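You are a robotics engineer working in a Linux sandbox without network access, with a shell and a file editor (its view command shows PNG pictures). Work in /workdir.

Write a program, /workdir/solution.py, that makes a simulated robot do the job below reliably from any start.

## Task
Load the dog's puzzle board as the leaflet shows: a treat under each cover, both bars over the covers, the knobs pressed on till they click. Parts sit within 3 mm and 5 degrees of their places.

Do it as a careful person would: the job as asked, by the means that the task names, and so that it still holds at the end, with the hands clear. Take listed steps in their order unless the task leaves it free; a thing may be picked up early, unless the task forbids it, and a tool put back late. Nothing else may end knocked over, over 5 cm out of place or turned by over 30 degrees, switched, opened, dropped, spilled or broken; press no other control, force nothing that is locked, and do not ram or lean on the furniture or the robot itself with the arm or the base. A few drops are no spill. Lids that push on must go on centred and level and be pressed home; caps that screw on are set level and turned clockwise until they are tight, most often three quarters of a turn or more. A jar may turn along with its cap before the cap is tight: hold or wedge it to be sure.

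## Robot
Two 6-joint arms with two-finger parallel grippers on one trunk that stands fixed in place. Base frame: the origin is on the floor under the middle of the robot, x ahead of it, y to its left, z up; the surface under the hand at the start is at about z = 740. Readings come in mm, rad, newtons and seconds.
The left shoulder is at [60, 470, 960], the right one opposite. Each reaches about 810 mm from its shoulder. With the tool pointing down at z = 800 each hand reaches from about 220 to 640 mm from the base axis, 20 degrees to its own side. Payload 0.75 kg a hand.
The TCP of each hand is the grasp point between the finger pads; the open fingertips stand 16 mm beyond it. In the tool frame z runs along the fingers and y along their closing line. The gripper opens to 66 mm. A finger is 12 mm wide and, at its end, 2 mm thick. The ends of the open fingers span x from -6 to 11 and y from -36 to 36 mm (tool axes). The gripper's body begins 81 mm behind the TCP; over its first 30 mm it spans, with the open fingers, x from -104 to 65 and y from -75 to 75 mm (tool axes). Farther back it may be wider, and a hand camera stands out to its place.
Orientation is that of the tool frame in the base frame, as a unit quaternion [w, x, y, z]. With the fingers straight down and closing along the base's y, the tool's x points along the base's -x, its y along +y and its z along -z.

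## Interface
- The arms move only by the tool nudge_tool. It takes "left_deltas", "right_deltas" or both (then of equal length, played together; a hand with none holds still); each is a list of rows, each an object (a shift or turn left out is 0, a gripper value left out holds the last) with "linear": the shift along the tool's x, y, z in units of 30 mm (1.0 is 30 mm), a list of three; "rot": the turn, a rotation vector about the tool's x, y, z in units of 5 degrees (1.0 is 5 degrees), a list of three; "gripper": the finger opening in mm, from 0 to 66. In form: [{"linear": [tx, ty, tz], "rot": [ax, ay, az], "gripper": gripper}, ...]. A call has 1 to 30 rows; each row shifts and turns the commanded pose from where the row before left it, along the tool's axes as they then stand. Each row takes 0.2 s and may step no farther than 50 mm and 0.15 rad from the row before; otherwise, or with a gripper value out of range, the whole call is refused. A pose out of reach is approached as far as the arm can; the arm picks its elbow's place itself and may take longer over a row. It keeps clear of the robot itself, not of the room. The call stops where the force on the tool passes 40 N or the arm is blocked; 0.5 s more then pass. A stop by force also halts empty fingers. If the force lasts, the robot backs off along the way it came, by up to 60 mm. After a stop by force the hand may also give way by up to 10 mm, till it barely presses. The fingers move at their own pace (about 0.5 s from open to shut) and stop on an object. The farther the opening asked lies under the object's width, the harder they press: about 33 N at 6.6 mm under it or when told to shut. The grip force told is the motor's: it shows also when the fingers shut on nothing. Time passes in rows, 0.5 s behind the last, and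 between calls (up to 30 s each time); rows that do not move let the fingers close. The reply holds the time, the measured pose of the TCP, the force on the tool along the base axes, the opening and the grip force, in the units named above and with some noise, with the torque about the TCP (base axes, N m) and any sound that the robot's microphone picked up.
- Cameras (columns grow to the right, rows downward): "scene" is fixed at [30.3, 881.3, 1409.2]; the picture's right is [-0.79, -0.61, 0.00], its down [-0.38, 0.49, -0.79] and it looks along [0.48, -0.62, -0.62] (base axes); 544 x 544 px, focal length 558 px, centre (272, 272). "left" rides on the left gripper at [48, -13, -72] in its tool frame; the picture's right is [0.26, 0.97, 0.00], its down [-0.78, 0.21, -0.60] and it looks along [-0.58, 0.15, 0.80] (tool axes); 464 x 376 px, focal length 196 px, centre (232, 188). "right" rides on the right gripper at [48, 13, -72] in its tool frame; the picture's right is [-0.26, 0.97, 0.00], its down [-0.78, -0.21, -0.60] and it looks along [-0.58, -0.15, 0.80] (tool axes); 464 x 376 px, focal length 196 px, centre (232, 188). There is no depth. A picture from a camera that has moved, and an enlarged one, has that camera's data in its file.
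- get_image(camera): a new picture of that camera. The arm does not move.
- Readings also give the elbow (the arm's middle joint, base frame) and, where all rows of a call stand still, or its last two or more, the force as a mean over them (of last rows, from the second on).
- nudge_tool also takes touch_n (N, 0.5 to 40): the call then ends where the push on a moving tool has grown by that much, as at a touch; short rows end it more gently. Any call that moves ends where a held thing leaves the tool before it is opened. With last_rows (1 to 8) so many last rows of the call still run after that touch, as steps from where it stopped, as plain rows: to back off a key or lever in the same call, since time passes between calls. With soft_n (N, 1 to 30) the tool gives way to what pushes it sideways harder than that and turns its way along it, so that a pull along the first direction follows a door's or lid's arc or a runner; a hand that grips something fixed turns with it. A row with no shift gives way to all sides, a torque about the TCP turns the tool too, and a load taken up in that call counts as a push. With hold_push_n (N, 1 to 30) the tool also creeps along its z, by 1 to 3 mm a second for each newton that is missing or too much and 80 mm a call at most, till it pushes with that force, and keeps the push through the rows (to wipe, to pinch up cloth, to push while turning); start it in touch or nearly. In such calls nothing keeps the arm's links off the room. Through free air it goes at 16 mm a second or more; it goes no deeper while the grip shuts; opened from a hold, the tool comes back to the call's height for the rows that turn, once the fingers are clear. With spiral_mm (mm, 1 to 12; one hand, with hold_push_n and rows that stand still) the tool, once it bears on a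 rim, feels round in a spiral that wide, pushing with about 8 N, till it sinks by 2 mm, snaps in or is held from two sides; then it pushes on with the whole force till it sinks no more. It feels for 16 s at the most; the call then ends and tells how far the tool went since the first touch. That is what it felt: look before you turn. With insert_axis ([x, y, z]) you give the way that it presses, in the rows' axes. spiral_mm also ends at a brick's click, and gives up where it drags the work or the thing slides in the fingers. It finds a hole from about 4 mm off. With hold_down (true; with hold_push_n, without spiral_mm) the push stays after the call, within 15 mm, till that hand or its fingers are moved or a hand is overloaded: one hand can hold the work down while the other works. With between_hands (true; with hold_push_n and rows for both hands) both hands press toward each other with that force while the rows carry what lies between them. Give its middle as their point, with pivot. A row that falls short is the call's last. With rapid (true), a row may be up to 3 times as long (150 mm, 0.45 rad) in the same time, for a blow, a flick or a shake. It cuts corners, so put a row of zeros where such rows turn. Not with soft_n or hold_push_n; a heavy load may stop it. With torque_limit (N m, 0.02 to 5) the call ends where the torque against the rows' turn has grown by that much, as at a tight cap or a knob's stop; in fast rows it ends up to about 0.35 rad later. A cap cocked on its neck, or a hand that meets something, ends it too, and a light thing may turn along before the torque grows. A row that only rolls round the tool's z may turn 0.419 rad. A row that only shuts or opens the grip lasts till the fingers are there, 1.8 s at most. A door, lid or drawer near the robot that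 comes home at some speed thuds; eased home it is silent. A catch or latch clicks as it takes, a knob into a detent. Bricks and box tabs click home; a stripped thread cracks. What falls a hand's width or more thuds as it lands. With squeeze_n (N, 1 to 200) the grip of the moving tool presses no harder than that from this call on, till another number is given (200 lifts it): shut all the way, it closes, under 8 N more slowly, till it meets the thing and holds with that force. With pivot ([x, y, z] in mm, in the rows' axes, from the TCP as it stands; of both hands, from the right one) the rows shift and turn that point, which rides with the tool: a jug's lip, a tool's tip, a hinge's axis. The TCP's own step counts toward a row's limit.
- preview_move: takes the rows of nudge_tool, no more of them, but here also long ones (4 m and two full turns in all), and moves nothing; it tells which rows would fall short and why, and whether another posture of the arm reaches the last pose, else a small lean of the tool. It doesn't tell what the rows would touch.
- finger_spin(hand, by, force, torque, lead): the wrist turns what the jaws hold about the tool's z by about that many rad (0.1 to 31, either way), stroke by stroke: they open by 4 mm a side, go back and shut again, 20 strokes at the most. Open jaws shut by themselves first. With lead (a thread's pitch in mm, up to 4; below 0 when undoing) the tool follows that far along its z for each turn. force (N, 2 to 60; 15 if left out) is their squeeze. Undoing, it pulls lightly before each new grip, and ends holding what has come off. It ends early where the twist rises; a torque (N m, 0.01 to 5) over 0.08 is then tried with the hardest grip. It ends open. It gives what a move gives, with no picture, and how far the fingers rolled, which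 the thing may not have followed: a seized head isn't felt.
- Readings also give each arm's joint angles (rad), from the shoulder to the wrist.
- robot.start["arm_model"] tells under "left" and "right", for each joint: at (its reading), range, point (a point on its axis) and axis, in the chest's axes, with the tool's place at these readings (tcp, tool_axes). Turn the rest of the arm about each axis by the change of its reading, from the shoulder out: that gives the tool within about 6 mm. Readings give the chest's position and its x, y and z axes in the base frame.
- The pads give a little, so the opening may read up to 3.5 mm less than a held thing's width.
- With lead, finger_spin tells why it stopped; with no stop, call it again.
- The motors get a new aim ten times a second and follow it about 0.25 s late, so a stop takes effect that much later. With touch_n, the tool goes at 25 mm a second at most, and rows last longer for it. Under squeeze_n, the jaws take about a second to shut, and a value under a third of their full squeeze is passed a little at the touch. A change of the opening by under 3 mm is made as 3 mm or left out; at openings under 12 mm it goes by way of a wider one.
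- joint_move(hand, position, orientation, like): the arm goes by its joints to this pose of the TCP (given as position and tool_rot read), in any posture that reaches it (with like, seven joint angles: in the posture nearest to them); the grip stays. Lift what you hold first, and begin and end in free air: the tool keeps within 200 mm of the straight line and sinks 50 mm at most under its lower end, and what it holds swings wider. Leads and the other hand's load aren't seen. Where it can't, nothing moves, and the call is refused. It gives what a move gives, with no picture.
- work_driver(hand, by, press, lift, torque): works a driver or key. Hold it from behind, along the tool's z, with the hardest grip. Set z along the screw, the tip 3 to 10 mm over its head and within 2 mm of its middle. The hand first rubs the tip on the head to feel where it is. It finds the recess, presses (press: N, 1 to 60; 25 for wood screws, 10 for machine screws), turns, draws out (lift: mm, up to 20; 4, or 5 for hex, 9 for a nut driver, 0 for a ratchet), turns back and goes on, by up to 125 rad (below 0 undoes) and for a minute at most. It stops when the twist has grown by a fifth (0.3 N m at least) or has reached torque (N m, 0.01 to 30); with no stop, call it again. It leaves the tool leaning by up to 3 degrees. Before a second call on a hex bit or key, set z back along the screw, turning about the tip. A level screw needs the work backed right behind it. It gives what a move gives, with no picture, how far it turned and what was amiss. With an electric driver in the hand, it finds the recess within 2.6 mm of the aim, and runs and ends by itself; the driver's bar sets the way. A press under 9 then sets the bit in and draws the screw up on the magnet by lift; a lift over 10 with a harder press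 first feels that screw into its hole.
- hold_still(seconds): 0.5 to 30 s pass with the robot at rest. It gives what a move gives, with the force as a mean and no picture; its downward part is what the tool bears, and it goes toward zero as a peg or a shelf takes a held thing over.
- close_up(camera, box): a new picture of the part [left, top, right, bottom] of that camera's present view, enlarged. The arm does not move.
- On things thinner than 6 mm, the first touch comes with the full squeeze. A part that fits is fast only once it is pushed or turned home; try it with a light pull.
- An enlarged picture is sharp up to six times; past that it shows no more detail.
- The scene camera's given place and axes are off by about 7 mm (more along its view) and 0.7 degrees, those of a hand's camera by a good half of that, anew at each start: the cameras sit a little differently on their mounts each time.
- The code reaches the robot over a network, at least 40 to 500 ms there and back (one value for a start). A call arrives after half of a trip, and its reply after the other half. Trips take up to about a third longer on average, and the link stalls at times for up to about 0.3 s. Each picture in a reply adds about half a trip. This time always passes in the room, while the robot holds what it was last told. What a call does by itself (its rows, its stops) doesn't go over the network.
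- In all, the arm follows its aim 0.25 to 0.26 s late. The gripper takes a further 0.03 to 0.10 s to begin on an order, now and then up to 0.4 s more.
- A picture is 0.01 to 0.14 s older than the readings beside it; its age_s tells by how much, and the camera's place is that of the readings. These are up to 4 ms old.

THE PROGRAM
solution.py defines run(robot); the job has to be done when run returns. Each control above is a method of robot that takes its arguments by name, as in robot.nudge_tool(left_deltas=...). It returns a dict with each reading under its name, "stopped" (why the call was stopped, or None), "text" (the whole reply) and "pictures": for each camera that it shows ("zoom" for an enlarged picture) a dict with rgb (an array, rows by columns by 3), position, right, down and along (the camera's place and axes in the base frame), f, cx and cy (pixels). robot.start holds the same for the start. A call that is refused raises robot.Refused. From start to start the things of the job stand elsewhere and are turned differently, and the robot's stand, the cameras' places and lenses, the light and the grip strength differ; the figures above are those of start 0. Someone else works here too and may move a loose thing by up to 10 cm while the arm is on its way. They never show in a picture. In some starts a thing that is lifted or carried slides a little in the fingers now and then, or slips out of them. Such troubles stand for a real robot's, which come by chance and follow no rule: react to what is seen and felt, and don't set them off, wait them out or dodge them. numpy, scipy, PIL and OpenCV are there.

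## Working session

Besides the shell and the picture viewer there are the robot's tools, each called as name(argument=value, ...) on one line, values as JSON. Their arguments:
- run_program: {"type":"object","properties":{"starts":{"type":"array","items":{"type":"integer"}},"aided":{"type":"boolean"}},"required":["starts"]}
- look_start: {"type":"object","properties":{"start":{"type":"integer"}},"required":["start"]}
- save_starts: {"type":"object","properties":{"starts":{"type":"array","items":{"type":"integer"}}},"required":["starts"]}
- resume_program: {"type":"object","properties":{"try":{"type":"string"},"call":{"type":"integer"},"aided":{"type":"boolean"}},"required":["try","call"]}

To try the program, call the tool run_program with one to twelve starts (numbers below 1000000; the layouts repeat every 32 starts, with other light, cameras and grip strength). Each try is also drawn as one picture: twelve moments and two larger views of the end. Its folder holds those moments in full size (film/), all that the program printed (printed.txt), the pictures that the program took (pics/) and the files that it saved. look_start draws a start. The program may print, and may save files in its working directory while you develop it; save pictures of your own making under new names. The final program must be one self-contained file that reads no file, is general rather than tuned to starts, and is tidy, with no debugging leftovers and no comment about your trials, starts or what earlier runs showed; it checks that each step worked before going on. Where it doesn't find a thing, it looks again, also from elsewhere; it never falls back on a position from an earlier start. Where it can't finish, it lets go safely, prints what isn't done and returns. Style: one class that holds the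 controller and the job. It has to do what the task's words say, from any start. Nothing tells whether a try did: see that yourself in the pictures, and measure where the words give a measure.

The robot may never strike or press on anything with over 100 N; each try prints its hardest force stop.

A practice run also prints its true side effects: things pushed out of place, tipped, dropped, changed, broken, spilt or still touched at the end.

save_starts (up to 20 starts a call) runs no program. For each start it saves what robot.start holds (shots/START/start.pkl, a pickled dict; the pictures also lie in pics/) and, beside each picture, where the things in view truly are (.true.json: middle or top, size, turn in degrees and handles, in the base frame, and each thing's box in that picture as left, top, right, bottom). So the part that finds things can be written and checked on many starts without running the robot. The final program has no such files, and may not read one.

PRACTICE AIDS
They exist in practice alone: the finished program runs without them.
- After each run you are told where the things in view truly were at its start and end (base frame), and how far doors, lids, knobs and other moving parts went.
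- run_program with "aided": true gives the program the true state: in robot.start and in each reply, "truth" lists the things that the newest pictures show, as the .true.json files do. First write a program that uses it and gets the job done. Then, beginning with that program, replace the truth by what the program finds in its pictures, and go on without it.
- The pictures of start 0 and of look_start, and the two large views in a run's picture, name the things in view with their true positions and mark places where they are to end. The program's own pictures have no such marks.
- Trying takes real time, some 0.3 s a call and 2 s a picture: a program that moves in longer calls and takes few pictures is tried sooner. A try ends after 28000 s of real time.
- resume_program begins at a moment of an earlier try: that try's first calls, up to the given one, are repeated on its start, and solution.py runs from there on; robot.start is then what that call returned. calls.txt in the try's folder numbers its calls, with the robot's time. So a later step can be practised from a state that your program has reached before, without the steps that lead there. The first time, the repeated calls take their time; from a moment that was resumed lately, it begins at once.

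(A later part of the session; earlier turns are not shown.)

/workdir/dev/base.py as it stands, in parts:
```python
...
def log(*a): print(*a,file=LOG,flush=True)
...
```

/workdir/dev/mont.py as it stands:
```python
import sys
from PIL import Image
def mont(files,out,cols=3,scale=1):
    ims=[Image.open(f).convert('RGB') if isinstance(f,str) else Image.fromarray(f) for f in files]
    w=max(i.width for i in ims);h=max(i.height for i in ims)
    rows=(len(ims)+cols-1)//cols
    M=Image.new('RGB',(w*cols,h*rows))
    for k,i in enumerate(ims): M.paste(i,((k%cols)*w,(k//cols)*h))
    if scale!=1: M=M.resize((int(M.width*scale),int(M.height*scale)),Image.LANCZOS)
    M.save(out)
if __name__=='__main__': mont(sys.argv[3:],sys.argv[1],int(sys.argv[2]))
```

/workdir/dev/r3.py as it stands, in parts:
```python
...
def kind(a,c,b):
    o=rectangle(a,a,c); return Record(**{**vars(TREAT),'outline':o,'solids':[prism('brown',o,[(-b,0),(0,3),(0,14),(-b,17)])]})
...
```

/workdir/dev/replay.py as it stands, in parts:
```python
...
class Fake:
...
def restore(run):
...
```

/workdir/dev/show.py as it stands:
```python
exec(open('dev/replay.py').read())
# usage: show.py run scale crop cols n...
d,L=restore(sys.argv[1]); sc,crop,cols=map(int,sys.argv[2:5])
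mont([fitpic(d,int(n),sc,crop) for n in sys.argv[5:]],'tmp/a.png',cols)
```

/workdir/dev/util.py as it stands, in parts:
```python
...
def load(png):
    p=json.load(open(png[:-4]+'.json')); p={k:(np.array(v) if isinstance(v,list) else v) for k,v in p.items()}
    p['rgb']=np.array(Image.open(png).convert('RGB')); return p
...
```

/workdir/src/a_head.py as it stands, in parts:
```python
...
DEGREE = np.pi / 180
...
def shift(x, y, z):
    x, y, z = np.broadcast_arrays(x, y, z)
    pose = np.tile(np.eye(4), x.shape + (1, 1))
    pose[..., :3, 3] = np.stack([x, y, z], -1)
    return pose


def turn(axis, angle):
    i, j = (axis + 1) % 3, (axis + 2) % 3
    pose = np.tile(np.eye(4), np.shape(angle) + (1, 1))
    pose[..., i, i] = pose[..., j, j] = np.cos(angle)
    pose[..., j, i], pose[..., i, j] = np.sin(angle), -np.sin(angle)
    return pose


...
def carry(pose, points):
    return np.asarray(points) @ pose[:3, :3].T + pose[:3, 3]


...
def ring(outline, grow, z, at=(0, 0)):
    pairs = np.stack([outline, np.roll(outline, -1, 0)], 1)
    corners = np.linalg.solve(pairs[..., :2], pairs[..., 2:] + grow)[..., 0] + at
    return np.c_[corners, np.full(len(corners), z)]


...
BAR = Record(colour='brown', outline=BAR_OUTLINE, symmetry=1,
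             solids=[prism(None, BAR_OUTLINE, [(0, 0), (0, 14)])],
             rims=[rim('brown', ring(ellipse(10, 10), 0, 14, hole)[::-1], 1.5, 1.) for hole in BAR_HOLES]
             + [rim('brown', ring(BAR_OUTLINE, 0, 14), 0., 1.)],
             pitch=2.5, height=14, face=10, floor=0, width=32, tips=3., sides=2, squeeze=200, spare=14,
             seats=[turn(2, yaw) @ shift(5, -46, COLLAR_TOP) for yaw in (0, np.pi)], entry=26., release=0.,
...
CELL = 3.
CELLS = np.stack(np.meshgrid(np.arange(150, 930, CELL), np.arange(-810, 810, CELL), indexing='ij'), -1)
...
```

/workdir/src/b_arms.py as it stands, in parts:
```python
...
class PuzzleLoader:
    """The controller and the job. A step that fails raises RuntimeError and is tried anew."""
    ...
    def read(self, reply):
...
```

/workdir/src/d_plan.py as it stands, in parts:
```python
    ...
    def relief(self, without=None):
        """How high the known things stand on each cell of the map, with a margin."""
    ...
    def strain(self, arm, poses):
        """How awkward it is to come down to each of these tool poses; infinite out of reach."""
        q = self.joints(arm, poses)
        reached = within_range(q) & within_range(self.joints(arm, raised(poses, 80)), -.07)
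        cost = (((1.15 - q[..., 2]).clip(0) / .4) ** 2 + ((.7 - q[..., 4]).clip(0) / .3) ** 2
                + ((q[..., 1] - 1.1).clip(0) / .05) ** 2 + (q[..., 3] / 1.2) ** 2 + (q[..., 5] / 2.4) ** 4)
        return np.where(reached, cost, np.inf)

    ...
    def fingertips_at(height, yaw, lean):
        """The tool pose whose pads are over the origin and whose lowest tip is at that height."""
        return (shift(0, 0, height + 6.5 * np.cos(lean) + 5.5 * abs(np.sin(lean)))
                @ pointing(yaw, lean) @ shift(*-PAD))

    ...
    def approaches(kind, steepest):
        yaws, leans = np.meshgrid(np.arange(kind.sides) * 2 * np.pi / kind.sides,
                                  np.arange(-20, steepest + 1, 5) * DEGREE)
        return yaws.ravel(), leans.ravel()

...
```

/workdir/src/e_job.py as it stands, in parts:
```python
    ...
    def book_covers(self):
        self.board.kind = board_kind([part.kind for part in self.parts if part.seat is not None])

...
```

```bash
cd /workdir && for f in $(grep -l "left the tool" runs/*/log.txt); do echo == $f; grep -n -B5 -A12 "left the tool" $f | grep -E "TEXT|FIT|SETDOWN|glide|SEARCH|FOUND|grip" | sed 's/array//g' | cut -c1-190 | head -12; done; grep -h SLID runs/02[1-9]*/log.txt | cut -c1-150
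```

```text
== runs/016_start5/log.txt
545-      [490] grip 0 -> 31.4 25.4 moved [ 0.3 -0.8 -0.6]
546-      [491] glide right miss [-1.6 -0.5  0.5] q [ 0.5  0.7  1.4 -0.2  0.7 -2.5] dq [ 0.7 -7.5 13.2 -2.8 -8.9  0.5] way [-1.0 -1.0 -1.0  1.0  1.0 -1.0]
548-[492] FIT bar right [-5.0 46.0 44.0] lean 20
549:   [494] TEXT stopped in row 13 (right hand): the held thing left the tool; the commanded pose is now the measured one | right joints allow a turn about the tool's z of: [1.396, -4.538] 
552-      [498] glide right miss [-0.5 -2.9 -1.3] q [-0.2 -0.2  2.1 -0.0  1.2 -0.0] dq [-11.2   4.4   0.1   1.7  -1.2 -13.8] way [-1.0 -1.0  1.0 -1.0  1.0 -1.0]
553-      [499] glide left miss [-1.7  0.3 -3.9] q [0.4 0.2 1.5 0.0 1.4 0.3] dq [ 4.2  0.1 13.2 -4.0 -9.7  7.7] way [ 1.0  1.0 -1.0  1.0  1.0  1.0]
554-      [501] glide left miss [0.4 0.6 0.9] q [-0.3  0.2  1.5  0.0  1.4  0.4] dq [ 0.4 -5.4  4.1  2.4 -6.9  1.1] way [-1.0  1.0  1.0 -1.0 -1.0  1.0]
555-      [503] glide left miss [ 0.6  0.5 -2.3] q [-0.9  0.2  1.6  0.0  1.4  0.4] dq [-1.5  3.2  3.7  6.8 -4.6 -1.7] way [-1.0 -1.0  1.0 -1.0 -1.0  1.0]
556-      [505] glide left miss [-0.7 -0.7 -4.1] q [-0.6  0.3  1.5 -0.2  0.9  0.5] dq [-0.5  3.8  8.0 -5.4 -9.4  5.1] way [ 1.0  1.0 -1.0 -1.0 -1.0  1.0]
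557-      [507] glide left miss [2.2 0.7 6.0] q [-0.1  0.3  1.5 -0.2  0.9  0.5] dq [  2.8  -3.1 -13.0  -1.8   6.6  -1.5] way [ 1.0  1.0  1.0 -1.0 -1.0  1.0]
558-      [509] glide left miss [0.2 0.9 1.3] q [ 0.3  0.3  1.5 -0.2  0.9  0.5] dq [ 2.7 -4.4  4.9 -5.2 -9.1  2.2] way [ 1.0  1.0 -1.0 -1.0  1.0  1.0]
559-      [511] glide left miss [ 0.1 -1.1 -0.3] q [ 0.2 -0.2  2.1 -0.0  1.2  0.1] dq [ 0.4  2.0 -1.1 -6.6  2.4  5.9] way [-1.0 -1.0  1.0  1.0  1.0 -1.0]
== runs/016_start7/log.txt
714:   [612] TEXT stopped in row 10 (left hand): the held thing left the tool; the commanded pose is now the measured one | left joints allow a turn about the tool's z of: [3.491, -2.618] st
== runs/020_start3/log.txt
578-      [739] grip 0 -> 31.4 31.0 moved [ 0.4  0.5 -0.2]
579:   [740] TEXT stopped in row 6 (right hand): the held thing left the tool; the commanded pose is now the measured one | stopped in row 6 (right hand): the held thing left the tool; the c
== runs/021_start1/log.txt
684-      [591] grip 0 -> 31.2 32.8 moved [-0.1  0.2 -0.1]
685-      [592] glide right to [ 428.8 -163.2  810.4] miss [ 0.8 -1.6 -0.1] q [ 0.5  0.9  1.1  0.4  1.5 -2.5]
687-[593] FIT bar right [-5.0 46.0 44.0] lean 29
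688:   [594] TEXT stopped in row 20 (right hand): the held thing left the tool | 
690-[595] SEARCH bar [418.6 -70.3 845.6] 0
691-      [596] glide right to [ 418.1 -107.3  996.7] miss [ 0.4  3.0 -5.3] q [ 0.8  0.6  1.0  0.0  1.6 -1.2]
692-      [597] grip 66 -> 66.0 0.0 moved [-1.0 -1.0 -0.7]
693-      [599] glide right to [403.4 -75.7 993.0] miss [ 1.3 -1.7 -0.1] q [ 0.8  0.7  0.7  0.0  1.8 -0.2]
694-      [601] glide right to [393.4 -42.9 996.7] miss [-1.2 -1.6 -0.1] q [0.9 0.8 0.6 0.0 1.8 1.3]
695-   FOUND bar (([ 451.5, -125.2,  739.2]), -13, 1)
697-      [604] glide right to [ 455.0 -126.0  827.3] miss [-1.2  1.2  0.2] q [ 0.6  1.1  0.7  0.4  1.8 -2.4]
698-      [605] grip 54 -> 54.0 0.0 moved [-0.4 -1.0 -2.1]
== runs/022_start34/log.txt
492-      [428] grip 0 -> 12.2 33.4 moved [ 0.0 -0.2  0.0]
493-      [429] glide left to [769.3 371.1 827.5] miss [-0.0 -1.3  0.1] q [-0.1  1.0  0.8  0.0  0.5 -0.0]
495-[430] SETDOWN triangle cover
496:   [431] TEXT stopped in row 30 (left hand): the held thing left the tool | 
498-[432] SEARCH triangle cover [388.4 216.4 757.3] 0
499-      [433] glide left to [394.0 222.8 922.9] miss [-0.9  1.4 -1.4] q [-0.6  0.3  1.6  0.0  1.3  1.0]
500-      [434] grip 66 -> 66.0 0.2 moved [-0.3  0.1  0.2]
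501-      [436] glide left to [383.7 210.4 922.9] miss [-0.3  1.4 -1.4] q [-0.7  0.3  1.6  0.0  1.3 -0.1]
502-      [438] glide left to [387.8 196.6 921.9] miss [-0.2  1.1 -0.2] q [-0.7  0.4  1.5  0.0  1.3 -1.0]
503-   FOUND triangle cover (([401.1, 239.5, 739.6]), -15, 0)
505-      [440] glide left to [400.8 239.2 851.6] miss [-0.5  0.6  0.1] q [-0.7  0.4  1.8  0.3  1.0 -1.7]
506-      [441] grip 36 -> 36.0 0.0 moved [-0.2 -0.2 -1.2]
== runs/022_start6/log.txt
321-      [288] grip 0 -> 12.7 33.4 moved [-0.1 -0.8 -0.2]
322-      [289] glide left to [520.0 438.7 826.6] miss [-0.8  0.6 -1.6] q [-0.1  0.5  1.6  0.0  1.0  0.0]
324-[290] FIT round cover left [-106.0  -46.0   30.0] lean 1
325:   [291] TEXT stopped in row 5 (left hand): the held thing left the tool | heard: thud
327-[292] SEARCH round cover [515.2 393.2 838.2] 0
328-      [293] glide left to [519.6 403.8 922.0] miss [-0.9 -2.2 -1.3] q [-0.1  0.5  1.3  0.0  1.4  1.3]
329-      [294] grip 66 -> 66.0 0.1 moved [ 0.2 -0.0 -0.3]
330-      [296] glide left to [513.9 385.8 922.2] miss [-0.0  0.5 -2.4] q [-0.2  0.5  1.4  0.0  1.4  0.0]
331-      [298] glide left to [524.8 375.3 921.1] miss [0.1 1.0 0.7] q [-0.2  0.5  1.3  0.0  1.4 -1.0]
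332-   FOUND round cover (([538.3, 423.3, 739.8]), -2, 0)
334-      [300] glide left to [534.8 279.2 849.2] miss [-0.4 -1.1  2.0] q [-0.4  0.7  1.3  0.0  1.2 -0.0]
335-      [301] grip 36 -> 35.9 0.0 moved [-0.7 -0.7 -1.3]
== runs/028_start3/log.txt
902-      [954] grip 0 -> 31.4 31.0 moved [ 0.8  0.5 -0.2]
903-      [955] glide right to [ 547.7 -202.1  810.1] miss [ 0.8 -0.7  2.1] q [ 0.5  0.8  1.1 -0.0  1.1  0.6]
905-[956] FIT bar right [  5.0 -46.0  44.0] lean 4
906:   [957] TEXT stopped in row 4 (right hand): the held thing left the tool | 
908-[958] SEARCH bar [ 544.6 -195.6  836.3] 0
909-      [959] glide right to [ 501.9 -174.9 1003.9] miss [-0.3 -0.4 -3.6] q [0.6 0.6 0.9 0.0 1.6 1.2]
910-      [960] grip 66 -> 66.0 0.0 moved [-0.7 -0.2  0.9]
911-      [962] glide right to [ 508.0 -199.8  996.7] miss [ 0.2 -0.2 -2.9] q [0.5 0.6 0.8 0.0 1.7 0.1]
912-      [964] glide right to [ 537.4 -231.7  996.7] miss [-0.3  1.2 -2.3] q [ 0.5  0.7  0.7  0.0  1.7 -1.2]
913-   FOUND bar (([ 546.7, -202.0,  740.4]), -177, 1)
915-      [966] glide right to [ 497.5 -140.6  828.1] miss [-1.4 -0.5 -1.1] q [ 0.7  0.8  1.1 -0.1  1.1  0.8]
916-      [967] grip 54 -> 54.0 0.1 moved [-0.6 -0.9 -2.1]
   [173] gauge SLID treat 0.44 [ 0.2 -0.0  0.1 -0.0  0.4  0.2] 0.81 [ 1.6 -0.0 -1.2 -0.0  4.5  0.5]
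   [275] gauge SLID treat 0.64 [ 0.3  0.0  0.1 -0.1  0.6  0.1] 1.00 [ 1.7  0.2 -0.2 -0.1 -1.7 -0.1]
   [304] gauge SLID treat 0.58 [ 0.2 -0.0  0.1  0.1  0.3 -0.3] 0.78 [  0.3   0.0   2.2   0.1 -12.9  -1.0]
   [350] gauge SLID treat 0.65 [ 0.3  0.0  0.1 -0.1  0.6  0.4] 0.83 [-0.3  0.2  2.4 -0.0  0.6  2.1]
   [481] gauge SLID oval cover 0.76 [ 1.5 -0.2 -0.1  0.0  0.8 -1.3] 0.84 [ 1.8 -0.0 -2.9  0.0  1.1 -5.7]
   [513] gauge SLID oval cover 0.87 [-1.8  0.5  0.6 -0.3 -1.4  1.1] 0.96 [-3.7  0.0  4.9  0.2  3.6 -0.7]
   [608] gauge SLID square cover 0.82 [-1.4  0.7 -0.4 -0.5 -1.1  0.3] 1.00 [  3.2   0.1  -1.9  -0.1 -14.1   1.3]
   [745] gauge SLID knob 0.67 [ 1.3 -0.2  0.5  0.0  0.3 -0.2] 1.00 [ 0.4 -0.0  1.5 -0.0 25.5 -0.4]
   [265] gauge SLID treat 0.51 [ 0.2 -0.0  0.1  0.2  0.4 -0.4] 0.87 [-0.6 -0.3  2.2  0.1 10.2  0.9]
   [269] gauge SLID treat 0.67 [-0.1 -0.0 -0.0  0.1 -0.2 -0.3] 0.90 [  0.2  -0.2   1.8   0.0 -10.2  -0.8]
   [305] gauge SLID pentagon cover 0.80 [-0.2 -0.3 -0.5  0.2 -0.0  0.0] 1.00 [ 0.0 -0.5 -1.6  0.6  1.0  0.4]
   [359] gauge SLID oval cover 0.65 [-1.0 -0.4  0.2  0.2 -0.3 -0.2] 0.75 [-3.0 -0.4  3.5  0.4  5.0 -0.2]
   [368] gauge SLID oval cover 0.43 [ 1.1  0.6 -0.2 -0.4  0.9  0.3] 0.79 [-0.2 -0.4 -7.1  0.9 15.8 -2.1]
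   [400] gauge SLID round cover 0.61 [ 0.0 -0.0 -0.3 -0.0  0.0  0.1] 0.85 [ 0.2 -0.5 -3.8  0.5  1.2  1.5]
   [471] gauge SLID hexagon cover 0.85 [ 0.3 -0.3 -0.1  0.3 -0.0 -0.8] 0.95 [ 1.7 -0.3 -0.9  0.5 -3.4 -0.3]
   [494] gauge SLID square cover 0.76 [-0.1 -0.2  1.4  0.1 -0.3 -0.1] 0.92 [-0.3  0.4  3.1 -0.4 -1.9 -0.0]
   [162] gauge SLID treat 0.70 [ 0.1 -0.0  0.0  0.2  0.4 -0.3] 0.89 [ 0.2  0.1 -0.5  0.1  6.0 -1.0]
   [181] gauge SLID treat 0.83 [-0.1 -0.0 -0.1  0.0 -0.3 -0.2] 1.00 [ 0.3  0.0 -2.3  0.0  7.3 -1.0]
   [285] gauge SLID treat 0.74 [ 0.2 -0.0  0.1  0.0  0.7 -0.1] 0.85 [-1.0  0.1  3.7 -0.0  0.5  0.6]
   [328] gauge SLID round cover 0.71 [ 1.0 -0.5 -0.3  0.2  0.6 -0.1] 0.99 [ 1.6 -0.5 -6.0  0.5 -1.8  1.0]
   [517] gauge SLID triangle cover 0.76 [ 1.9  0.1 -1.7  0.2  1.5 -1.2] 1.00 [ 3.4 -0.4 -5.2  0.6 -2.4 -0.9]
   [121] gauge SLID treat 0.73 [ 0.0  0.0 -0.0 -0.0  0.1  0.1] 0.82 [ 1.1  0.0 -2.1 -0.0  2.9  0.5]
   [316] gauge SLID pentagon cover 0.79 [ 0.0 -0.3 -0.4  0.1  0.1 -0.4] 0.88 [  1.7   0.2  -8.6  -0.1 -15.2   0.2]
   [319] gauge SLID pentagon cover 0.56 [ 0.9 -0.5  0.7  0.1  0.4  0.6] 1.00 [ 0.5 -0.3  7.8  0.0 11.3 -0.3]
   [394] gauge SLID round cover 0.44 [-0.8 -0.4 -0.6  0.3 -0.5 -0.2] 0.81 [-6.8  0.2 -1.3 -0.1  7.0  0.3]
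   [410] gauge SLID round cover 0.52 [ 0.4  0.2  0.2 -0.1  0.2  0.1] 0.87 [  7.9  -0.2  -1.6   0.1 -10.0   1.0]
   [464] gauge SLID oval cover 0.70 [ 0.2 -0.4 -0.4  0.2 -0.0  0.5] 0.78 [ 1.3 -0.3 -1.2  0.4 -3.2  0.3]
   [474] gauge SLID oval cover 0.62 [-0.3 -0.0 -0.5 -0.0 -0.1  0.4] 0.79 [ 1.0 -0.2 -3.9  0.2 -3.2  0.1]
   [518] gauge SLID oval cover 0.61 [ 0.7 -0.5 -0.5  0.2  0.4 -0.5] 0.76 [ 3.5 -0.5 -2.4  0.4 -7.2 -2.8]
   [521] gauge SLID oval cover 0.75 [-1.8 -0.0  0.2  0.1 -0.8  0.2] 0.87 [-2.6 -0.0  2.2  0.0 -0.1  1.3]
   [530] gauge SLID oval cover 0.52 [ 2.0 -0.0 -0.1 -0.0  1.1 -0.1] 0.92 [ 2.0 -0.2 -7.4  0.4  7.9 -2.3]
   [533] gauge SLID oval cover 0.79 [-1.6  0.3  0.1 -0.1 -0.6  0.5] 0.90 [-1.5  0.1  4.3 -0.0 -5.3  1.2]
   [545] gauge SLID oval cover 0.41 [ 2.7  0.5 -0.0 -0.3  1.1  0.6] 0.89 [ 3.2 -0.4 -9.1  0.6  8.5 -2.0]
   [242] gauge SLID treat 0.77 [ 0.4  0.0  0.2  0.0  1.0 -0.3] 0.87 [ 2.3 -0.0 -0.9  0.1 -5.8 -0.4]
   [153] gauge SLID treat 0.00 [ 0.1 -0.0  0.0  0.0  0.2 -0.1] 0.83 [  6.8   0.1 -13.0  -0.2   6.4  -2.1]
   [259] gauge SLID treat 0.41 [0.2 0.0 0.1 0.0 0.6 0.2] 0.78 [-0.7 -0.1  5.8  0.1 -0.6 -0.4]
   [614] gauge SLID knob 0.80 [-0.0 -0.4  0.8 -0.1 -0.6  0.4] 0.91 [-1.3 -0.1  3.4 -0.0  2.8  0.5]
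   [199] gauge SLID treat 0.68 [ 0.1  0.0  0.1 -0.1  0.3  0.4] 0.90 [  3.2   0.2  -0.6  -0.1 -14.8  -0.8]
   [252] gauge SLID treat 0.85 [-0.1  0.0 -0.0 -0.1 -0.1  0.0] 0.95 [  2.0   0.2  -1.3  -0.1 -15.4   0.3]
   [633] gauge SLID knob 0.58 [-0.7  0.5 -1.0 -0.1 -0.1  1.7] 0.71 [ 0.2  0.0 -4.4 -0.1  1.5  0.5]
   [89] gauge SLID treat 0.63 [ 0.1 -0.0  0.1  0.0  0.3  0.4] 0.78 [  2.2   0.1 -10.4   0.2  25.7  -0.6]
   [241] gauge SLID treat 0.80 [ 0.2 -0.0  0.1  0.0  0.6  1.4] 1.00 [ 1.5 -0.0 -0.7 -0.0 -4.4 -0.5]
   [166] gauge SLID treat 0.82 [ 0.2  0.0  0.1 -0.0  0.3  0.5] 0.97 [ 1.7  0.2 -1.9 -0.1 -2.2  1.0]
   [121] gauge SLID treat 0.78 [-0.1  0.0 -0.0 -0.2 -0.2  0.6] 1.00 [-0.6  0.3  0.6 -0.3  1.2  0.7]
   [145] gauge SLID treat 0.69 [ 0.1  0.0  0.0 -0.1  0.2 -0.4] 0.86 [-0.6  0.2  3.9 -0.2 -8.7 -0.3]
   [149] gauge SLID treat 0.69 [ 0.0  0.0  0.0 -0.1  0.3 -0.6] 0.93 [ 2.2  0.1 -3.8 -0.2 -3.1 -1.0]
   [177] gauge SLID treat 0.72 [-0.0  0.0 -0.0 -0.2 -0.1  0.4] 0.95 [-3.3  0.3  3.5 -0.2 11.2  1.1]
   [222] gauge SLID treat 0.76 [ 0.0  0.0  0.0 -0.3 -0.0  1.9] 1.00 [-2.2  0.4  3.1 -0.4  6.6  1.2]
   [270] gauge SLID treat 0.64 [-0.1  0.0 -0.0 -0.3 -0.5  3.3] 0.78 [-2.7  0.0  7.1 -0.0 -6.1  2.6]
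   [405] gauge SLID pentagon cover 0.67 [ 1.9 -0.2  1.5  0.2 -0.2 -0.2] 1.00 [ 2.2  0.1  5.3 -0.1 -1.9 -0.1]
   [317] gauge SLID square cover 0.70 [-0.4  0.2 -0.1 -0.1 -0.2  0.4] 0.90 [  5.3   0.6  -2.8  -0.5 -22.1   2.3]
   [321] gauge SLID square cover 0.65 [ 1.3 -0.4  0.7  0.5  0.7 -3.8] 0.88 [-3.2 -0.1  4.8  0.4 18.5 -2.5]
   [467] gauge SLID round cover 0.77 [ 0.5 -0.1 -0.6 -0.0  0.0  1.0] 0.99 [  3.9   0.0  -1.8   0.1 -12.7   1.4]
   [517] gauge SLID hexagon cover 0.71 [ 2.2 -0.3  1.8 -0.0 -0.9 -0.5] 1.00 [ 1.7 -0.1  7.1 -0.1  0.2  0.0]
```

```bash
cd /workdir && for s in 4 5; do echo == $s; grep -E "SETBACK|SLID|FOUND|FORGOT|SETDOWN|SEARCH|DROP|LANDED|CENTRE" runs/028_start$s/log.txt | sed 's/array//g' | cut -c1-170 | head -42; done; grep -E "DRAG bar|APPROACH bar" runs/02[0-3]*_start2/log.txt runs/022_start34/log.txt | sed 's/array//g' | cut -c1-200
```

```text
== 4
[175] DROP treat [16.9 35.3 92.6]
[176] SETBACK dropped
[176] SEARCH treat [262.9  28.3 834.2] 0
   LANDED treat [28.5 42.4 15.4] tilt 90
   FOUND treat (([252.4,  41.5, 749.6]), 89, 0)
[187] CENTRE [30.0 46.0] [ 0.7 -3.2 -0.0  0.0  0.0  0.5]
[382] DROP triangle cover [ 103.3 -164.4   93.8]
[383] SETBACK dropped
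[383] SEARCH triangle cover [464.1 110.2 835.1] 0
   LANDED triangle cover [ 102.2 -173.1   17.6] tilt 0
   FOUND triangle cover (([473.9, 103.4, 740.5]), 2, 0)
[453] SETBACK the oval cover is not where it was
[453] SEARCH oval cover [749.2 312.6 741.4] 0
   FOUND oval cover (([697.9, 338.7, 741.9]), -76, 1)
[541] SETDOWN bar
[549] SEARCH bar [ 338.3 -207.9  741.8] 0
   FOUND bar (([ 338.4, -209.6,  741.0]), 1, 0)
[567] DROP bar [-48.0 -58.5 109.2]
[568] SETBACK dropped
[568] SEARCH bar [355.6 -38.4 850.7] 0
   LANDED bar [ -66.7 -138.2    5.6] tilt 0
   FOUND bar (([434.4, -57.6, 741.4]), 81, 1)
[662] DROP knob [-118.0   40.8  110.0]
[663] SETBACK dropped
[663] SEARCH knob [ 255.2 -106.8  851.5] 0
   LANDED knob [115.2 -45.6  69.5] tilt 0
[671] SEARCH knob [ 255.2 -106.8  851.5] 1
[677] SEARCH knob [ 255.2 -106.8  851.5] 2
   FOUND knob (([ 357.5, -395.1,  742.2]), -3, 0)
[707] SETBACK the knob is not where it was
[707] SEARCH knob [ 357.5 -395.1  742.2] 0
[714] SEARCH knob [ 357.5 -395.1  742.2] 1
[720] SEARCH knob [ 357.5 -395.1  742.2] 2
[746] SEARCH knob [ 357.5 -395.1  742.2] 3
[752] SEARCH knob [ 357.5 -395.1  742.2] 4
   FOUND knob (([ 355.6, -394.0,  742.1]), 7, 0)
[761] SETBACK the knob is not where it was
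[761] SEARCH knob [ 355.6 -394.0  742.1] 0
[768] SEARCH knob [ 355.6 -394.0  742.1] 1
[774] SEARCH knob [ 355.6 -394.0  742.1] 2
   FOUND knob (([ 356.8, -386.8,  755.8]), 10, 16)
[803] SETBACK the knob is not where it was
== 5
[186] DROP treat [145.2 172.7  96.7]
[187] SETBACK dropped
[187] SEARCH treat [ 475.0 -158.6  837.1] 0
   LANDED treat [150.6 174.1   7.6] tilt 0
   FOUND treat (([ 475.7, -158.6,  741.9]), 74, 0)
[250] CENTRE [-46.0  46.0] [-1.6 -1.9  0.0 -0.0  0.0  0.2]
[412] DROP round cover [-127.4  104.6   96.1]
[413] SETBACK dropped
[413] SEARCH round cover [428.8 118.1 836.9] 0
   LANDED round cover [-106.1  129.7   15.3] tilt 129
   FOUND round cover (([447.0,  95.3, 758.2]), -2, 49)
[435] SETBACK the round cover was not gripped
[435] SEARCH round cover [446.6  95.4 761.1] 0
[443] SEARCH round cover [446.6  95.4 761.1] 1
   FOUND round cover (([447.0,  96.6, 761.8]), -1, 50)
[463] SETBACK the round cover was not gripped
[463] SEARCH round cover [446.9  95.9 759.7] 0
   FOUND round cover (([448.6,  95.0, 752.1]), -11, 43)
[483] SETBACK the round cover was not gripped
[483] SEARCH round cover [446.7  95.1 760.8] 0
[491] SEARCH round cover [446.7  95.1 760.8] 1
[564] SEARCH round cover [446.7  95.1 760.8] 2
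   FOUND round cover (([446.8,  95.2, 755.3]), -2, 19)
[597] SETBACK the round cover is not where it was
[597] SEARCH round cover [444.9  91.7 754.9] 0
[604] SEARCH round cover [444.9  91.7 754.9] 1
[610] SEARCH round cover [444.9  91.7 754.9] 2
   FOUND round cover (([444.9,  94.5, 756.9]), -8, 18)
[639] SETBACK the round cover is not where it was
[639] SEARCH round cover [444.9  94.5 756.9] 0
[646] SEARCH round cover [444.9  94.5 756.9] 1
[652] SEARCH round cover [444.9  94.5 756.9] 2
[677] SEARCH round cover [444.9  94.5 756.9] 3
[684] SEARCH round cover [444.9  94.5 756.9] 4
   FOUND round cover (([446.8,  96.0, 758.0]), -12, 45)
[705] SETBACK the round cover was not gripped
[705] SEARCH round cover [447.0  95.2 760.1] 0
   FOUND round cover (([448.7,  94.9, 753.8]), -7, 43)
[730] SETBACK the round cover was not gripped
[730] SEARCH round cover [446.7  95.1 760.6] 0
[738] SEARCH round cover [446.7  95.1 760.6] 1
[744] SEARCH round cover [446.7  95.1 760.6] 2
runs/021_start2/log.txt:[533] APPROACH bar right at [ 616.7 -205.6  740.5] 4 tilt 1 lean 15 gap 54 t 975.7
runs/021_start2/log.txt:DRAG bar [ 772.1 -420.5  738.9] -93 234 (([41.4, -7.0]), ([ 5.0, -8.7,  0.0]))
runs/021_start2/log.txt:[577] APPROACH bar right at [ 772.1 -420.5  738.9] -93 tilt 3 lean 48 gap 0 t 1057.6
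runs/021_start2/log.txt:DRAG bar [ 771.7 -419.4  740.1] -93 234 (([110.9,  -5.9]), ([-30.0,   0.0,   0.0]))
runs/021_start2/log.txt:[621] APPROACH bar right at [ 771.7 -419.4  740.1] -93 tilt 2 lean 42 gap 0 t 1168.0
runs/021_start2/log.txt:DRAG bar [ 772.3 -418.7  742.6] -93 234 (([41.3, -5.8]), ([-58.0, -15.5,   0.0]))
runs/021_start2/log.txt:[632] APPROACH bar right at [ 772.3 -418.7  742.6] -93 tilt 2 lean 42 gap 0 t 1188.8
runs/021_start2/log.txt:DRAG bar [ 771.1 -418.9  742.1] -93 233 (([41.3, -5.9]), ([-50.0,   0.0,   0.0]))
runs/021_start2/log.txt:[643] APPROACH bar right at [ 771.1 -418.9  742.1] -93 tilt 2 lean 42 gap 0 t 1203.7
runs/021_start2/log.txt:DRAG bar [ 770.7 -419.0  742.4] -93 233 (([110.9,  -5.1]), ([-80.0,   0.0,   0.0]))
runs/021_start2/log.txt:[655] APPROACH bar right at [ 770.7 -419.0  742.4] -93 tilt 2 lean 37 gap 0 t 1219.1
runs/021_start2/log.txt:DRAG bar [ 769.6 -419.1  742.9] -93 231 (([110.7,  -5.0]), ([-80.0,   0.0,   0.0]))
runs/021_start2/log.txt:[664] APPROACH bar right at [ 769.6 -419.1  742.9] -93 tilt 2 lean 37 gap 0 t 1231.7
runs/021_start2/log.txt:DRAG bar [ 769.9 -419.7  742.4] -93 232 (([110.7,  -5.0]), ([-80.0,   0.0,   0.0]))
runs/021_start2/log.txt:[674] APPROACH bar right at [ 769.9 -419.7  742.4] -93 tilt 2 lean 37 gap 0 t 1244.9
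runs/021_start2/log.txt:DRAG bar [ 770.6 -419.8  742.6] -93 232 (([41.2, -5.9]), ([-50.0,   0.0,   0.0]))
runs/021_start2/log.txt:[685] APPROACH bar right at [ 770.6 -419.8  742.6] -93 tilt 2 lean 42 gap 0 t 1259.3
runs/021_start2/log.txt:DRAG bar [ 770.1 -420.2  742.3] -93 232 (([110.8,  -5.1]), ([-80.0,   0.0,   0.0]))
runs/021_start2/log.txt:[698] APPROACH bar right at [ 770.1 -420.2  742.3] -93 tilt 2 lean 37 gap 0 t 1276.3
runs/021_start2/log.txt:DRAG bar [ 769.3 -420.0  742.5] -94 231 (([41.4, -5.8]), ([-50.0,   0.0,   0.0]))
runs/021_start2/log.txt:[707] APPROACH bar right at [ 769.3 -420.0  742.5] -94 tilt 2 lean 42 gap 0 t 1289.1
runs/021_start2/log.txt:DRAG bar [ 769.5 -419.6  742.3] -94 231 (([41.4, -5.9]), ([-50.0,   0.0,   0.0]))
runs/021_start2/log.txt:[719] APPROACH bar right at [ 769.5 -419.6  742.3] -94 tilt 2 lean 42 gap 0 t 1305.2
runs/021_start2/log.txt:DRAG bar [ 769.1 -419.8  742.3] -94 231 (([41.4, -6.0]), ([-50.0,   0.0,   0.0]))
runs/021_start2/log.txt:[729] APPROACH bar right at [ 769.1 -419.8  742.3] -94 tilt 2 lean 42 gap 0 t 1318.6
runs/021_start2/log.txt:DRAG bar [ 768.2 -420.2  742.5] -94 230 (([41.3, -6.0]), ([-50.0,   0.0,   0.0]))
runs/021_start2/log.txt:[742] APPROACH bar right at [ 768.2 -420.2  742.5] -94 tilt 2 lean 42 gap 0 t 1335.5
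runs/021_start2/log.txt:DRAG bar [ 767.4 -420.5  742.4] -94 229 (([41.3, -5.1]), ([-50.0,   0.0,   0.0]))
runs/021_start2/log.txt:[753] APPROACH bar right at [ 767.4 -420.5  742.4] -94 tilt 2 lean 37 gap 0 t 1350.1
runs/021_start2/log.txt:DRAG bar [ 766.3 -420.2  742.0] -94 228 (([41.3, -5.1]), ([-50.0,   0.0,   0.0]))
runs/021_start2/log.txt:[769] APPROACH bar right at [ 766.3 -420.2  742.0] -94 tilt 2 lean 37 gap 0 t 1370.0
runs/021_start2/log.txt:DRAG bar [ 766.0 -420.0  741.9] -94 228 (([41.3, -5.1]), ([-48.3, -12.9,   0.0]))
runs/021_start2/log.txt:[782] APPROACH bar right at [ 766.0 -420.0  741.9] -94 tilt 2 lean 37 gap 0 t 1386.8
runs/021_start2/log.txt:DRAG bar [ 764.7 -420.3  742.2] -94 226 (([41.3, -5.1]), ([-48.3, -12.9,   0.0]))
runs/021_start2/log.txt:[794] APPROACH bar right at [ 764.7 -420.3  742.2] -94 tilt 2 lean 37 gap 0 t 1402.3
runs/021_start2/log.txt:DRAG bar [ 763.8 -420.2  742.1] -95 226 (([41.3, -5.2]), ([-48.3, -12.9,   0.0]))
runs/021_start2/log.txt:[806] APPROACH bar right at [ 763.8 -420.2  742.1] -95 tilt 2 lean 37 gap 0 t 1418.5
runs/021_start2/log.txt:DRAG bar [ 762.4 -420.4  742.0] -95 224 (([41.4, -5.2]), ([-48.3, -12.9,   0.0]))
runs/021_start2/log.txt:[818] APPROACH bar right at [ 762.4 -420.4  742.0] -95 tilt 2 lean 37 gap 0 t 1434.1
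runs/021_start2/log.txt:DRAG bar [ 761.8 -420.0  742.0] -95 224 (([41.4, -5.2]), ([-48.3, -12.9,   0.0]))
runs/021_start2/log.txt:[832] APPROACH bar right at [ 761.8 -420.0  742.0] -95 tilt 2 lean 37 gap 0 t 1452.0
runs/021_start2/log.txt:DRAG bar [ 725.1 -434.8  739.8] -105 186 None
runs/021_start2/log.txt:DRAG bar [ 724.8 -434.0  740.2] -106 186 None
runs/021_start2/log.txt:DRAG bar [ 723.8 -434.3  739.4] -105 185 None
runs/022_start34/log.txt:[467] APPROACH bar right at [ 616.7 -206.8  742.0] 4 tilt 1 lean 15 gap 54 t 1024.6
runs/022_start34/log.txt:DRAG bar [ 769.5 -420.6  741.5] -93 231 (([110.9,  -5.0]), ([  4.6, -79.2]), ([ 720.5, -426.8]), -109)
runs/022_start34/log.txt:[503] APPROACH bar right at [ 769.5 -420.6  741.5] -93 tilt 0 lean 40 gap 0 t 1094.1
runs/022_start34/log.txt:DRAG bar [ 732.7 -433.6  741.6] -117 194 (([111.1,  -0.2]), ([ 22.4, -24.4]), ([ 711.4, -445.6]), -121)
runs/022_start34/log.txt:[520] APPROACH bar right at [ 732.7 -433.6  741.6] -117 tilt 0 lean 15 gap 0 t 1137.5
runs/022_start34/log.txt:[537] APPROACH bar right at [ 715.1 -447.8  742.0] -125 tilt 0 lean 40 gap 54 t 1185.9
runs/022_start34/log.txt:[562] APPROACH bar right at [ 433.9 -344.3  741.0] 94 tilt 1 lean 15 gap 54 t 1255.3
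```

```bash
cd /workdir && cat > dev/b1.py <<'E'
exec(open('dev/replay.py').read())
def at(run,n):
    d,L=restore(run); m,S=[m for m in L['marks'] if m[0]<=n][-1]; S=pickle.loads(S); P=[d.board]+d.parts
    for p,t in zip(P,S['things']): vars(p).update(t)
    for a,o in zip(d.arms,S['arms']): vars(a).update(o); a.held=None
    d.bare=np.unpackbits(S['bare'])[:d.bare.size].reshape(d.bare.shape)>0; d.book_covers(); return d
def picture(d,thing,poses=()):
    room=d.room(thing); im=np.dstack([np.clip(room*6,0,255),d.relief(thing)*3,d.bare*90]).astype(np.uint8)
    im=cv2.resize(im,None,fx=2,fy=2,interpolation=cv2.INTER_NEAREST)
    for k,p in enumerate([thing.pose,*poses]):
        c=(carry(p,ring(thing.kind.outline,0,0))[:,1::-1]-CELLS[0,0,::-1])/CELL*2; cv2.polylines(im,[np.int32(c)],True,(255,255,255) if k==0 else (0,255,255),1)
    return im[::-1,::-1]
if __name__=='__main__' and len(sys.argv)>1:
    ims=[]
    for a in sys.argv[1:]:
        run,n=a.split(':'); d=at(run,int(n)); bar=next(p for p in d.parts if p.kind is BAR and p.seat is None and p.pose is not None)
        ims.append(picture(d,bar))
    mont(ims,'tmp/a.png',1)
E
python3 dev/b1.py 028_start2:719 028_start1:640
```

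```text
Traceback (most recent call last):
  File "/workdir/dev/b1.py", line 16, in <module>
    run,n=a.split(':'); d=at(run,int(n)); bar=next(p for p in d.parts if p.kind is BAR and p.seat is None and p.pose is not None)
                                              ~~~~^^^^^^^^^^^^^^^^^^^^^^^^^^^^^^^^^^^^^^^^^^^^^^^^^^^^^^^^^^^^^^^^^^^^^^^^^^^^^^^
StopIteration
```

View /workdir/tmp/a.png

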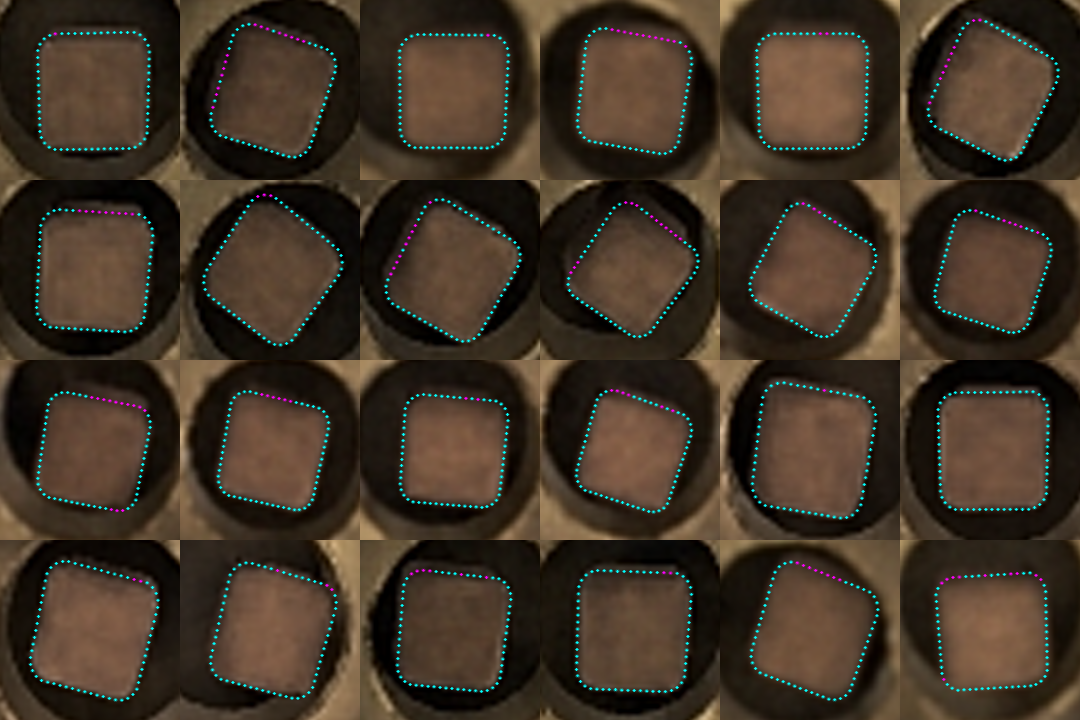

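```bash
cd /workdir && sed -i "s/m,S=\[m for m in L\['marks'\] if m\[0\]<=n\]\[-1\]/m,S=[m for m in L['marks'] if m[0]>=n][0]/" dev/b1.py && python3 dev/b1.py 028_start2:719 028_start1:638
```

```text
(no output)
```

View /workdir/tmp/a.png

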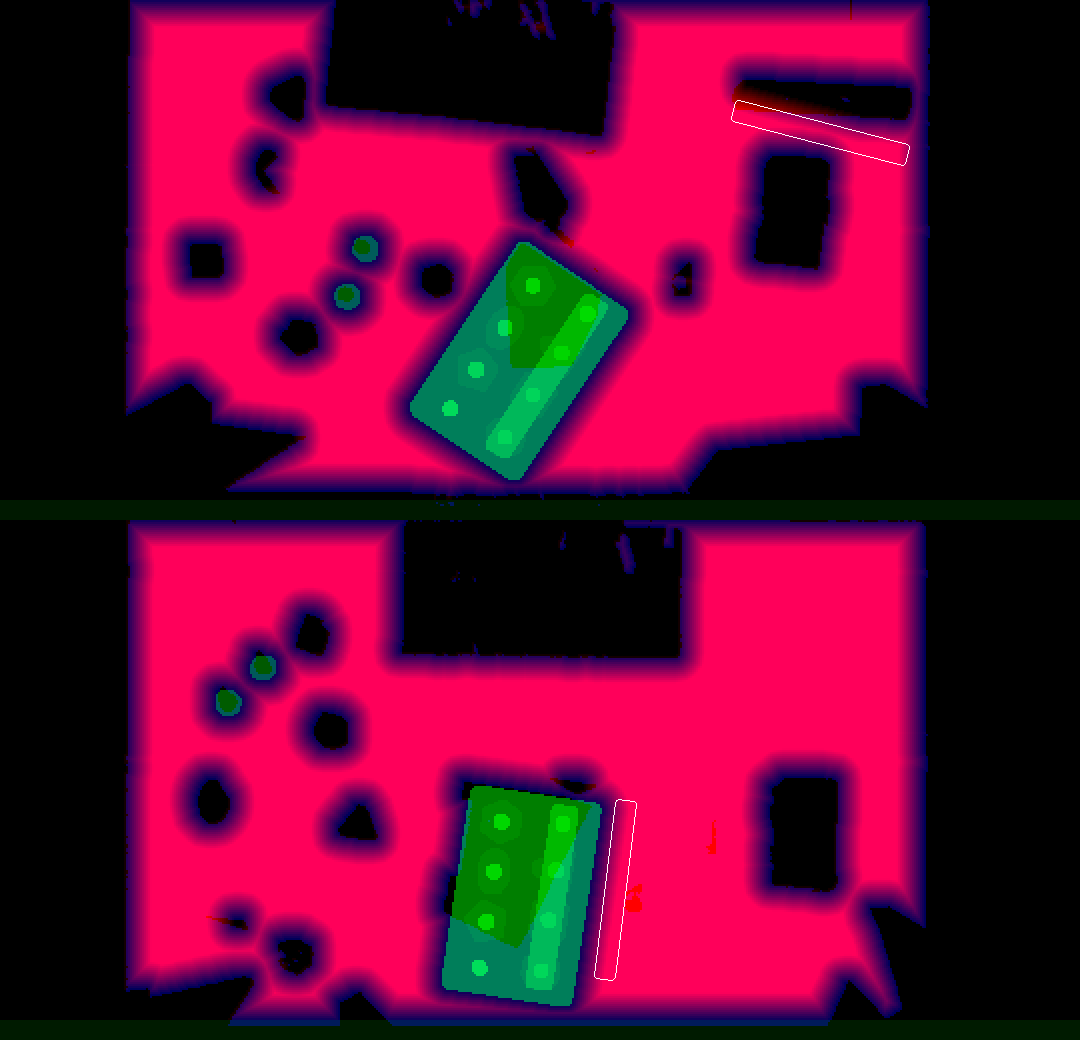

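```bash
cd /workdir && grep -B12 -A5 "SETBACK the left arm" runs/028_start0/log.txt | cut -c1-200 | sed 's/array//g'; python3 dev/show.py 028_start0 1 0 2 $(python3 - <<'E'
import pickle
L=pickle.load(open('/workdir/runs/028_start0/log.pkl','rb')); print(*[v['n'] for v in L['views'] if 84<=v['n']<=107][:6])
E
)
```

```text
[79] APPROACH board left at [405.0 161.9 740.8] -35 tilt 0 lean 0 gap 0 t 212.1
      [80] glide left to [293.3 182.8 856.3] miss [ 0.7  0.4 -0.1] q [-0.9  0.2  2.0  0.0  0.9  0.0]
      [81] grip 0 -> 0.0 25.8 moved [-0.1  0.2  0.1]
   [82] refit board True score 0.91 share 0.65 n1 moved [-0.1  0.2 -0.2 -0.1 -0.1  0.0] z -0.2
      [83] glide left to [293.3 183.0 810.9] miss [ 0.1  0.4 -0.3] q [-0.9  0.3  2.0  0.0  0.8  0.0]
   [84] refit board True score 0.84 share 0.40 n2 moved [-0.3  0.3 -0.3 -0.1 -0.0  0.1] z -0.3
      [85] trim [ 0.4  0.5 -3.2  0.2  0.1  0.2] -> [ 0.2 -0.9  0.4 -0.1 -0.1 -0.1] F [ 1.0 -1.0  1.0]
      [86] trim [ 0.2 -0.9 -9.9 -0.1 -0.1 -0.1] -> [-0.2 -0.4  0.1 -0.2 -0.2 -0.3] F [ 0.0 -1.0  1.0]
      [87] trim [-0.2 -0.4 -9.8 -0.2 -0.2 -0.3] -> [ 0.2 -0.9  0.3 -0.5 -0.4  0.0] F [0.0 0.0 1.0]
      [88] trim [ 0.2 -0.9 -9.6 -0.5 -0.4  0.0] -> [ 0.4  0.3 -0.2 -0.2 -0.7  0.0] F [-0.0 -0.0  2.0]
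   arrived [-0.1 -0.4 -0.2  0.4  0.6  0.0]
   [89] TEXT stopped in row 15 (left hand): the force on the tool passed its limit at 40 N (the readings are from after the stop) | 
[90] SETBACK the left arm was stopped: stopped in row 15 (left hand): the force on the tool passed its limit at 40 N (the readings are from after the stop); the commanded pose is now the measured one
      [91] glide left to [352.1  62.5 982.4] miss [1.1 0.3 1.8] q [-1.0  0.6  0.9  0.0  1.7  0.7]
      [92] grip 66 -> 65.9 0.2 moved [-0.2 -0.6 -0.2]
   [93] refit board False score 0.06 share 0.11 n2 moved [-3.8 -4.1  0.7  0.1 -0.1 -0.9] z 0.7
DRAG board [402.5 149.0 740.4] -31 185 (([-103.6,  -47.1]), ([  50.7, -181.5]), ([351.4,  41.9]), -2)
[93] APPROACH board left at [402.5 149.0 740.4] -31 tilt 0 lean 0 gap 0 t 234.6
      [94] glide left to [289.4 161.7 855.9] miss [-1.6 -1.1 -0.2] q [-0.9  0.3  1.9  0.0  0.9  0.0]
      [95] grip 0 -> 0.0 25.6 moved [-0.1  0.1  0.1]
   [96] refit board True score 0.97 share 0.75 n1 moved [ 0.2  0.2 -0.1 -0.1 -0.1 -0.1] z -0.1
      [97] glide left to [289.7 161.8 810.9] miss [0.6 0.5 1.1] q [-0.9  0.4  1.9  0.0  0.8  0.0]
   [98] refit board True score 0.87 share 0.43 n2 moved [-0.4 -0.5 -0.2 -0.1  0.0 -0.1] z -0.2
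      [99] trim [  0.6   0.5 -10.6   0.1   0.3  -0.1] -> [ 0.4 -0.1 -0.4 -0.2  0.1 -0.1] F [ 1.0 -0.0  2.0]
      [100] trim [  0.4  -0.1 -10.8  -0.2   0.1  -0.1] -> [ 1.5 -2.0  0.8 -0.9 -0.5  0.3] F [-1.0  2.0  1.0]
      [101] trim [  1.5  -2.0 -10.0  -0.9  -0.5   0.3] -> [-0.1  0.0  0.7 -0.5 -0.2 -0.1] F [-0.0  0.0  1.0]
   arrived [-0.2  0.1  0.7 -0.2  0.5 -0.1]
   [102] TEXT stopped in row 29 (left hand): the force on the tool passed its limit at 40 N (the readings are from after the stop) | 
[103] SETBACK the left arm was stopped: stopped in row 29 (left hand): the force on the tool passed its limit at 40 N (the readings are from after the stop); the commanded pose is now the measured one
      [104] glide left to [354.7  61.7 982.3] miss [0.9 0.3 1.7] q [-1.0  0.6  0.9  0.0  1.7  0.8]
      [105] grip 66 -> 65.9 0.0 moved [ 0.2 -0.1  0.1]
   [106] refit board False score 0.07 share 0.13 n2 moved [14.1 -1.6  1.7  0.2 -0.4  3.0] z 1.7
DRAG board [382.5 100.7 740.5] -12 122 (([-104.3,  -48.0]), ([  -6.2, -118.1]), ([346.6,  33.3]), 3)
[106] APPROACH board left at [382.5 100.7 740.5] -12 tilt 0 lean 0 gap 0 t 259.5
```

View /workdir/tmp/a.png

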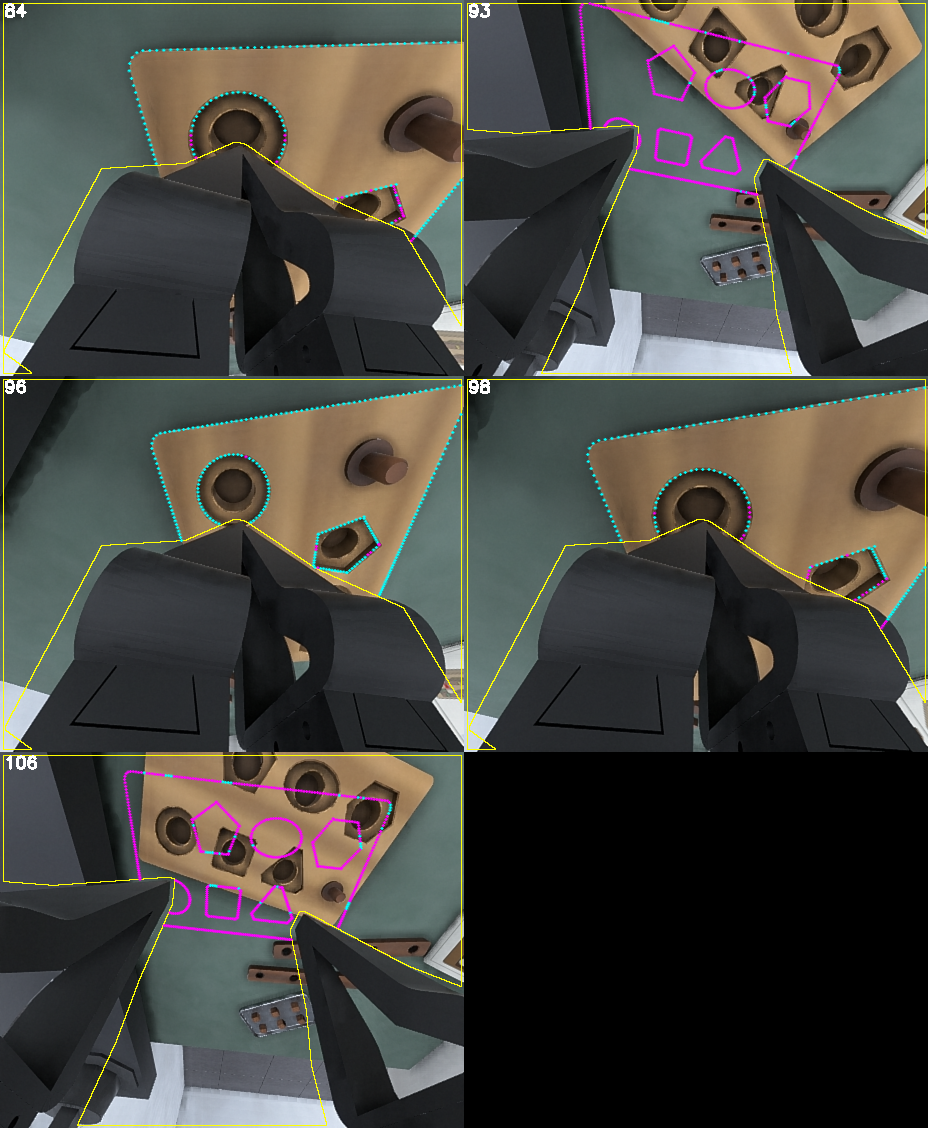

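```bash
cd /workdir && python3 - <<'E'
exec(open('dev/replay.py').read())
d=PuzzleLoader(Fake()); arm=d.arms[1]
for ang in range(0,91,15):
    best=0
    for r in range(500,800,5):
        pose=shift(60+r,-470,740)@turn(2,ang*DEGREE)
        if np.isfinite(d.strain(arm,pose@d.fingertips_at(BAR.tips,*d.approaches(BAR,55)))).any(): best=r
    print(ang,best,round(np.cos(ang*DEGREE),2))
E
```

```text
0 730 1.0
15 730 0.97
30 705 0.87
45 675 0.71
60 635 0.5
75 605 0.26
90 595 0.0
```

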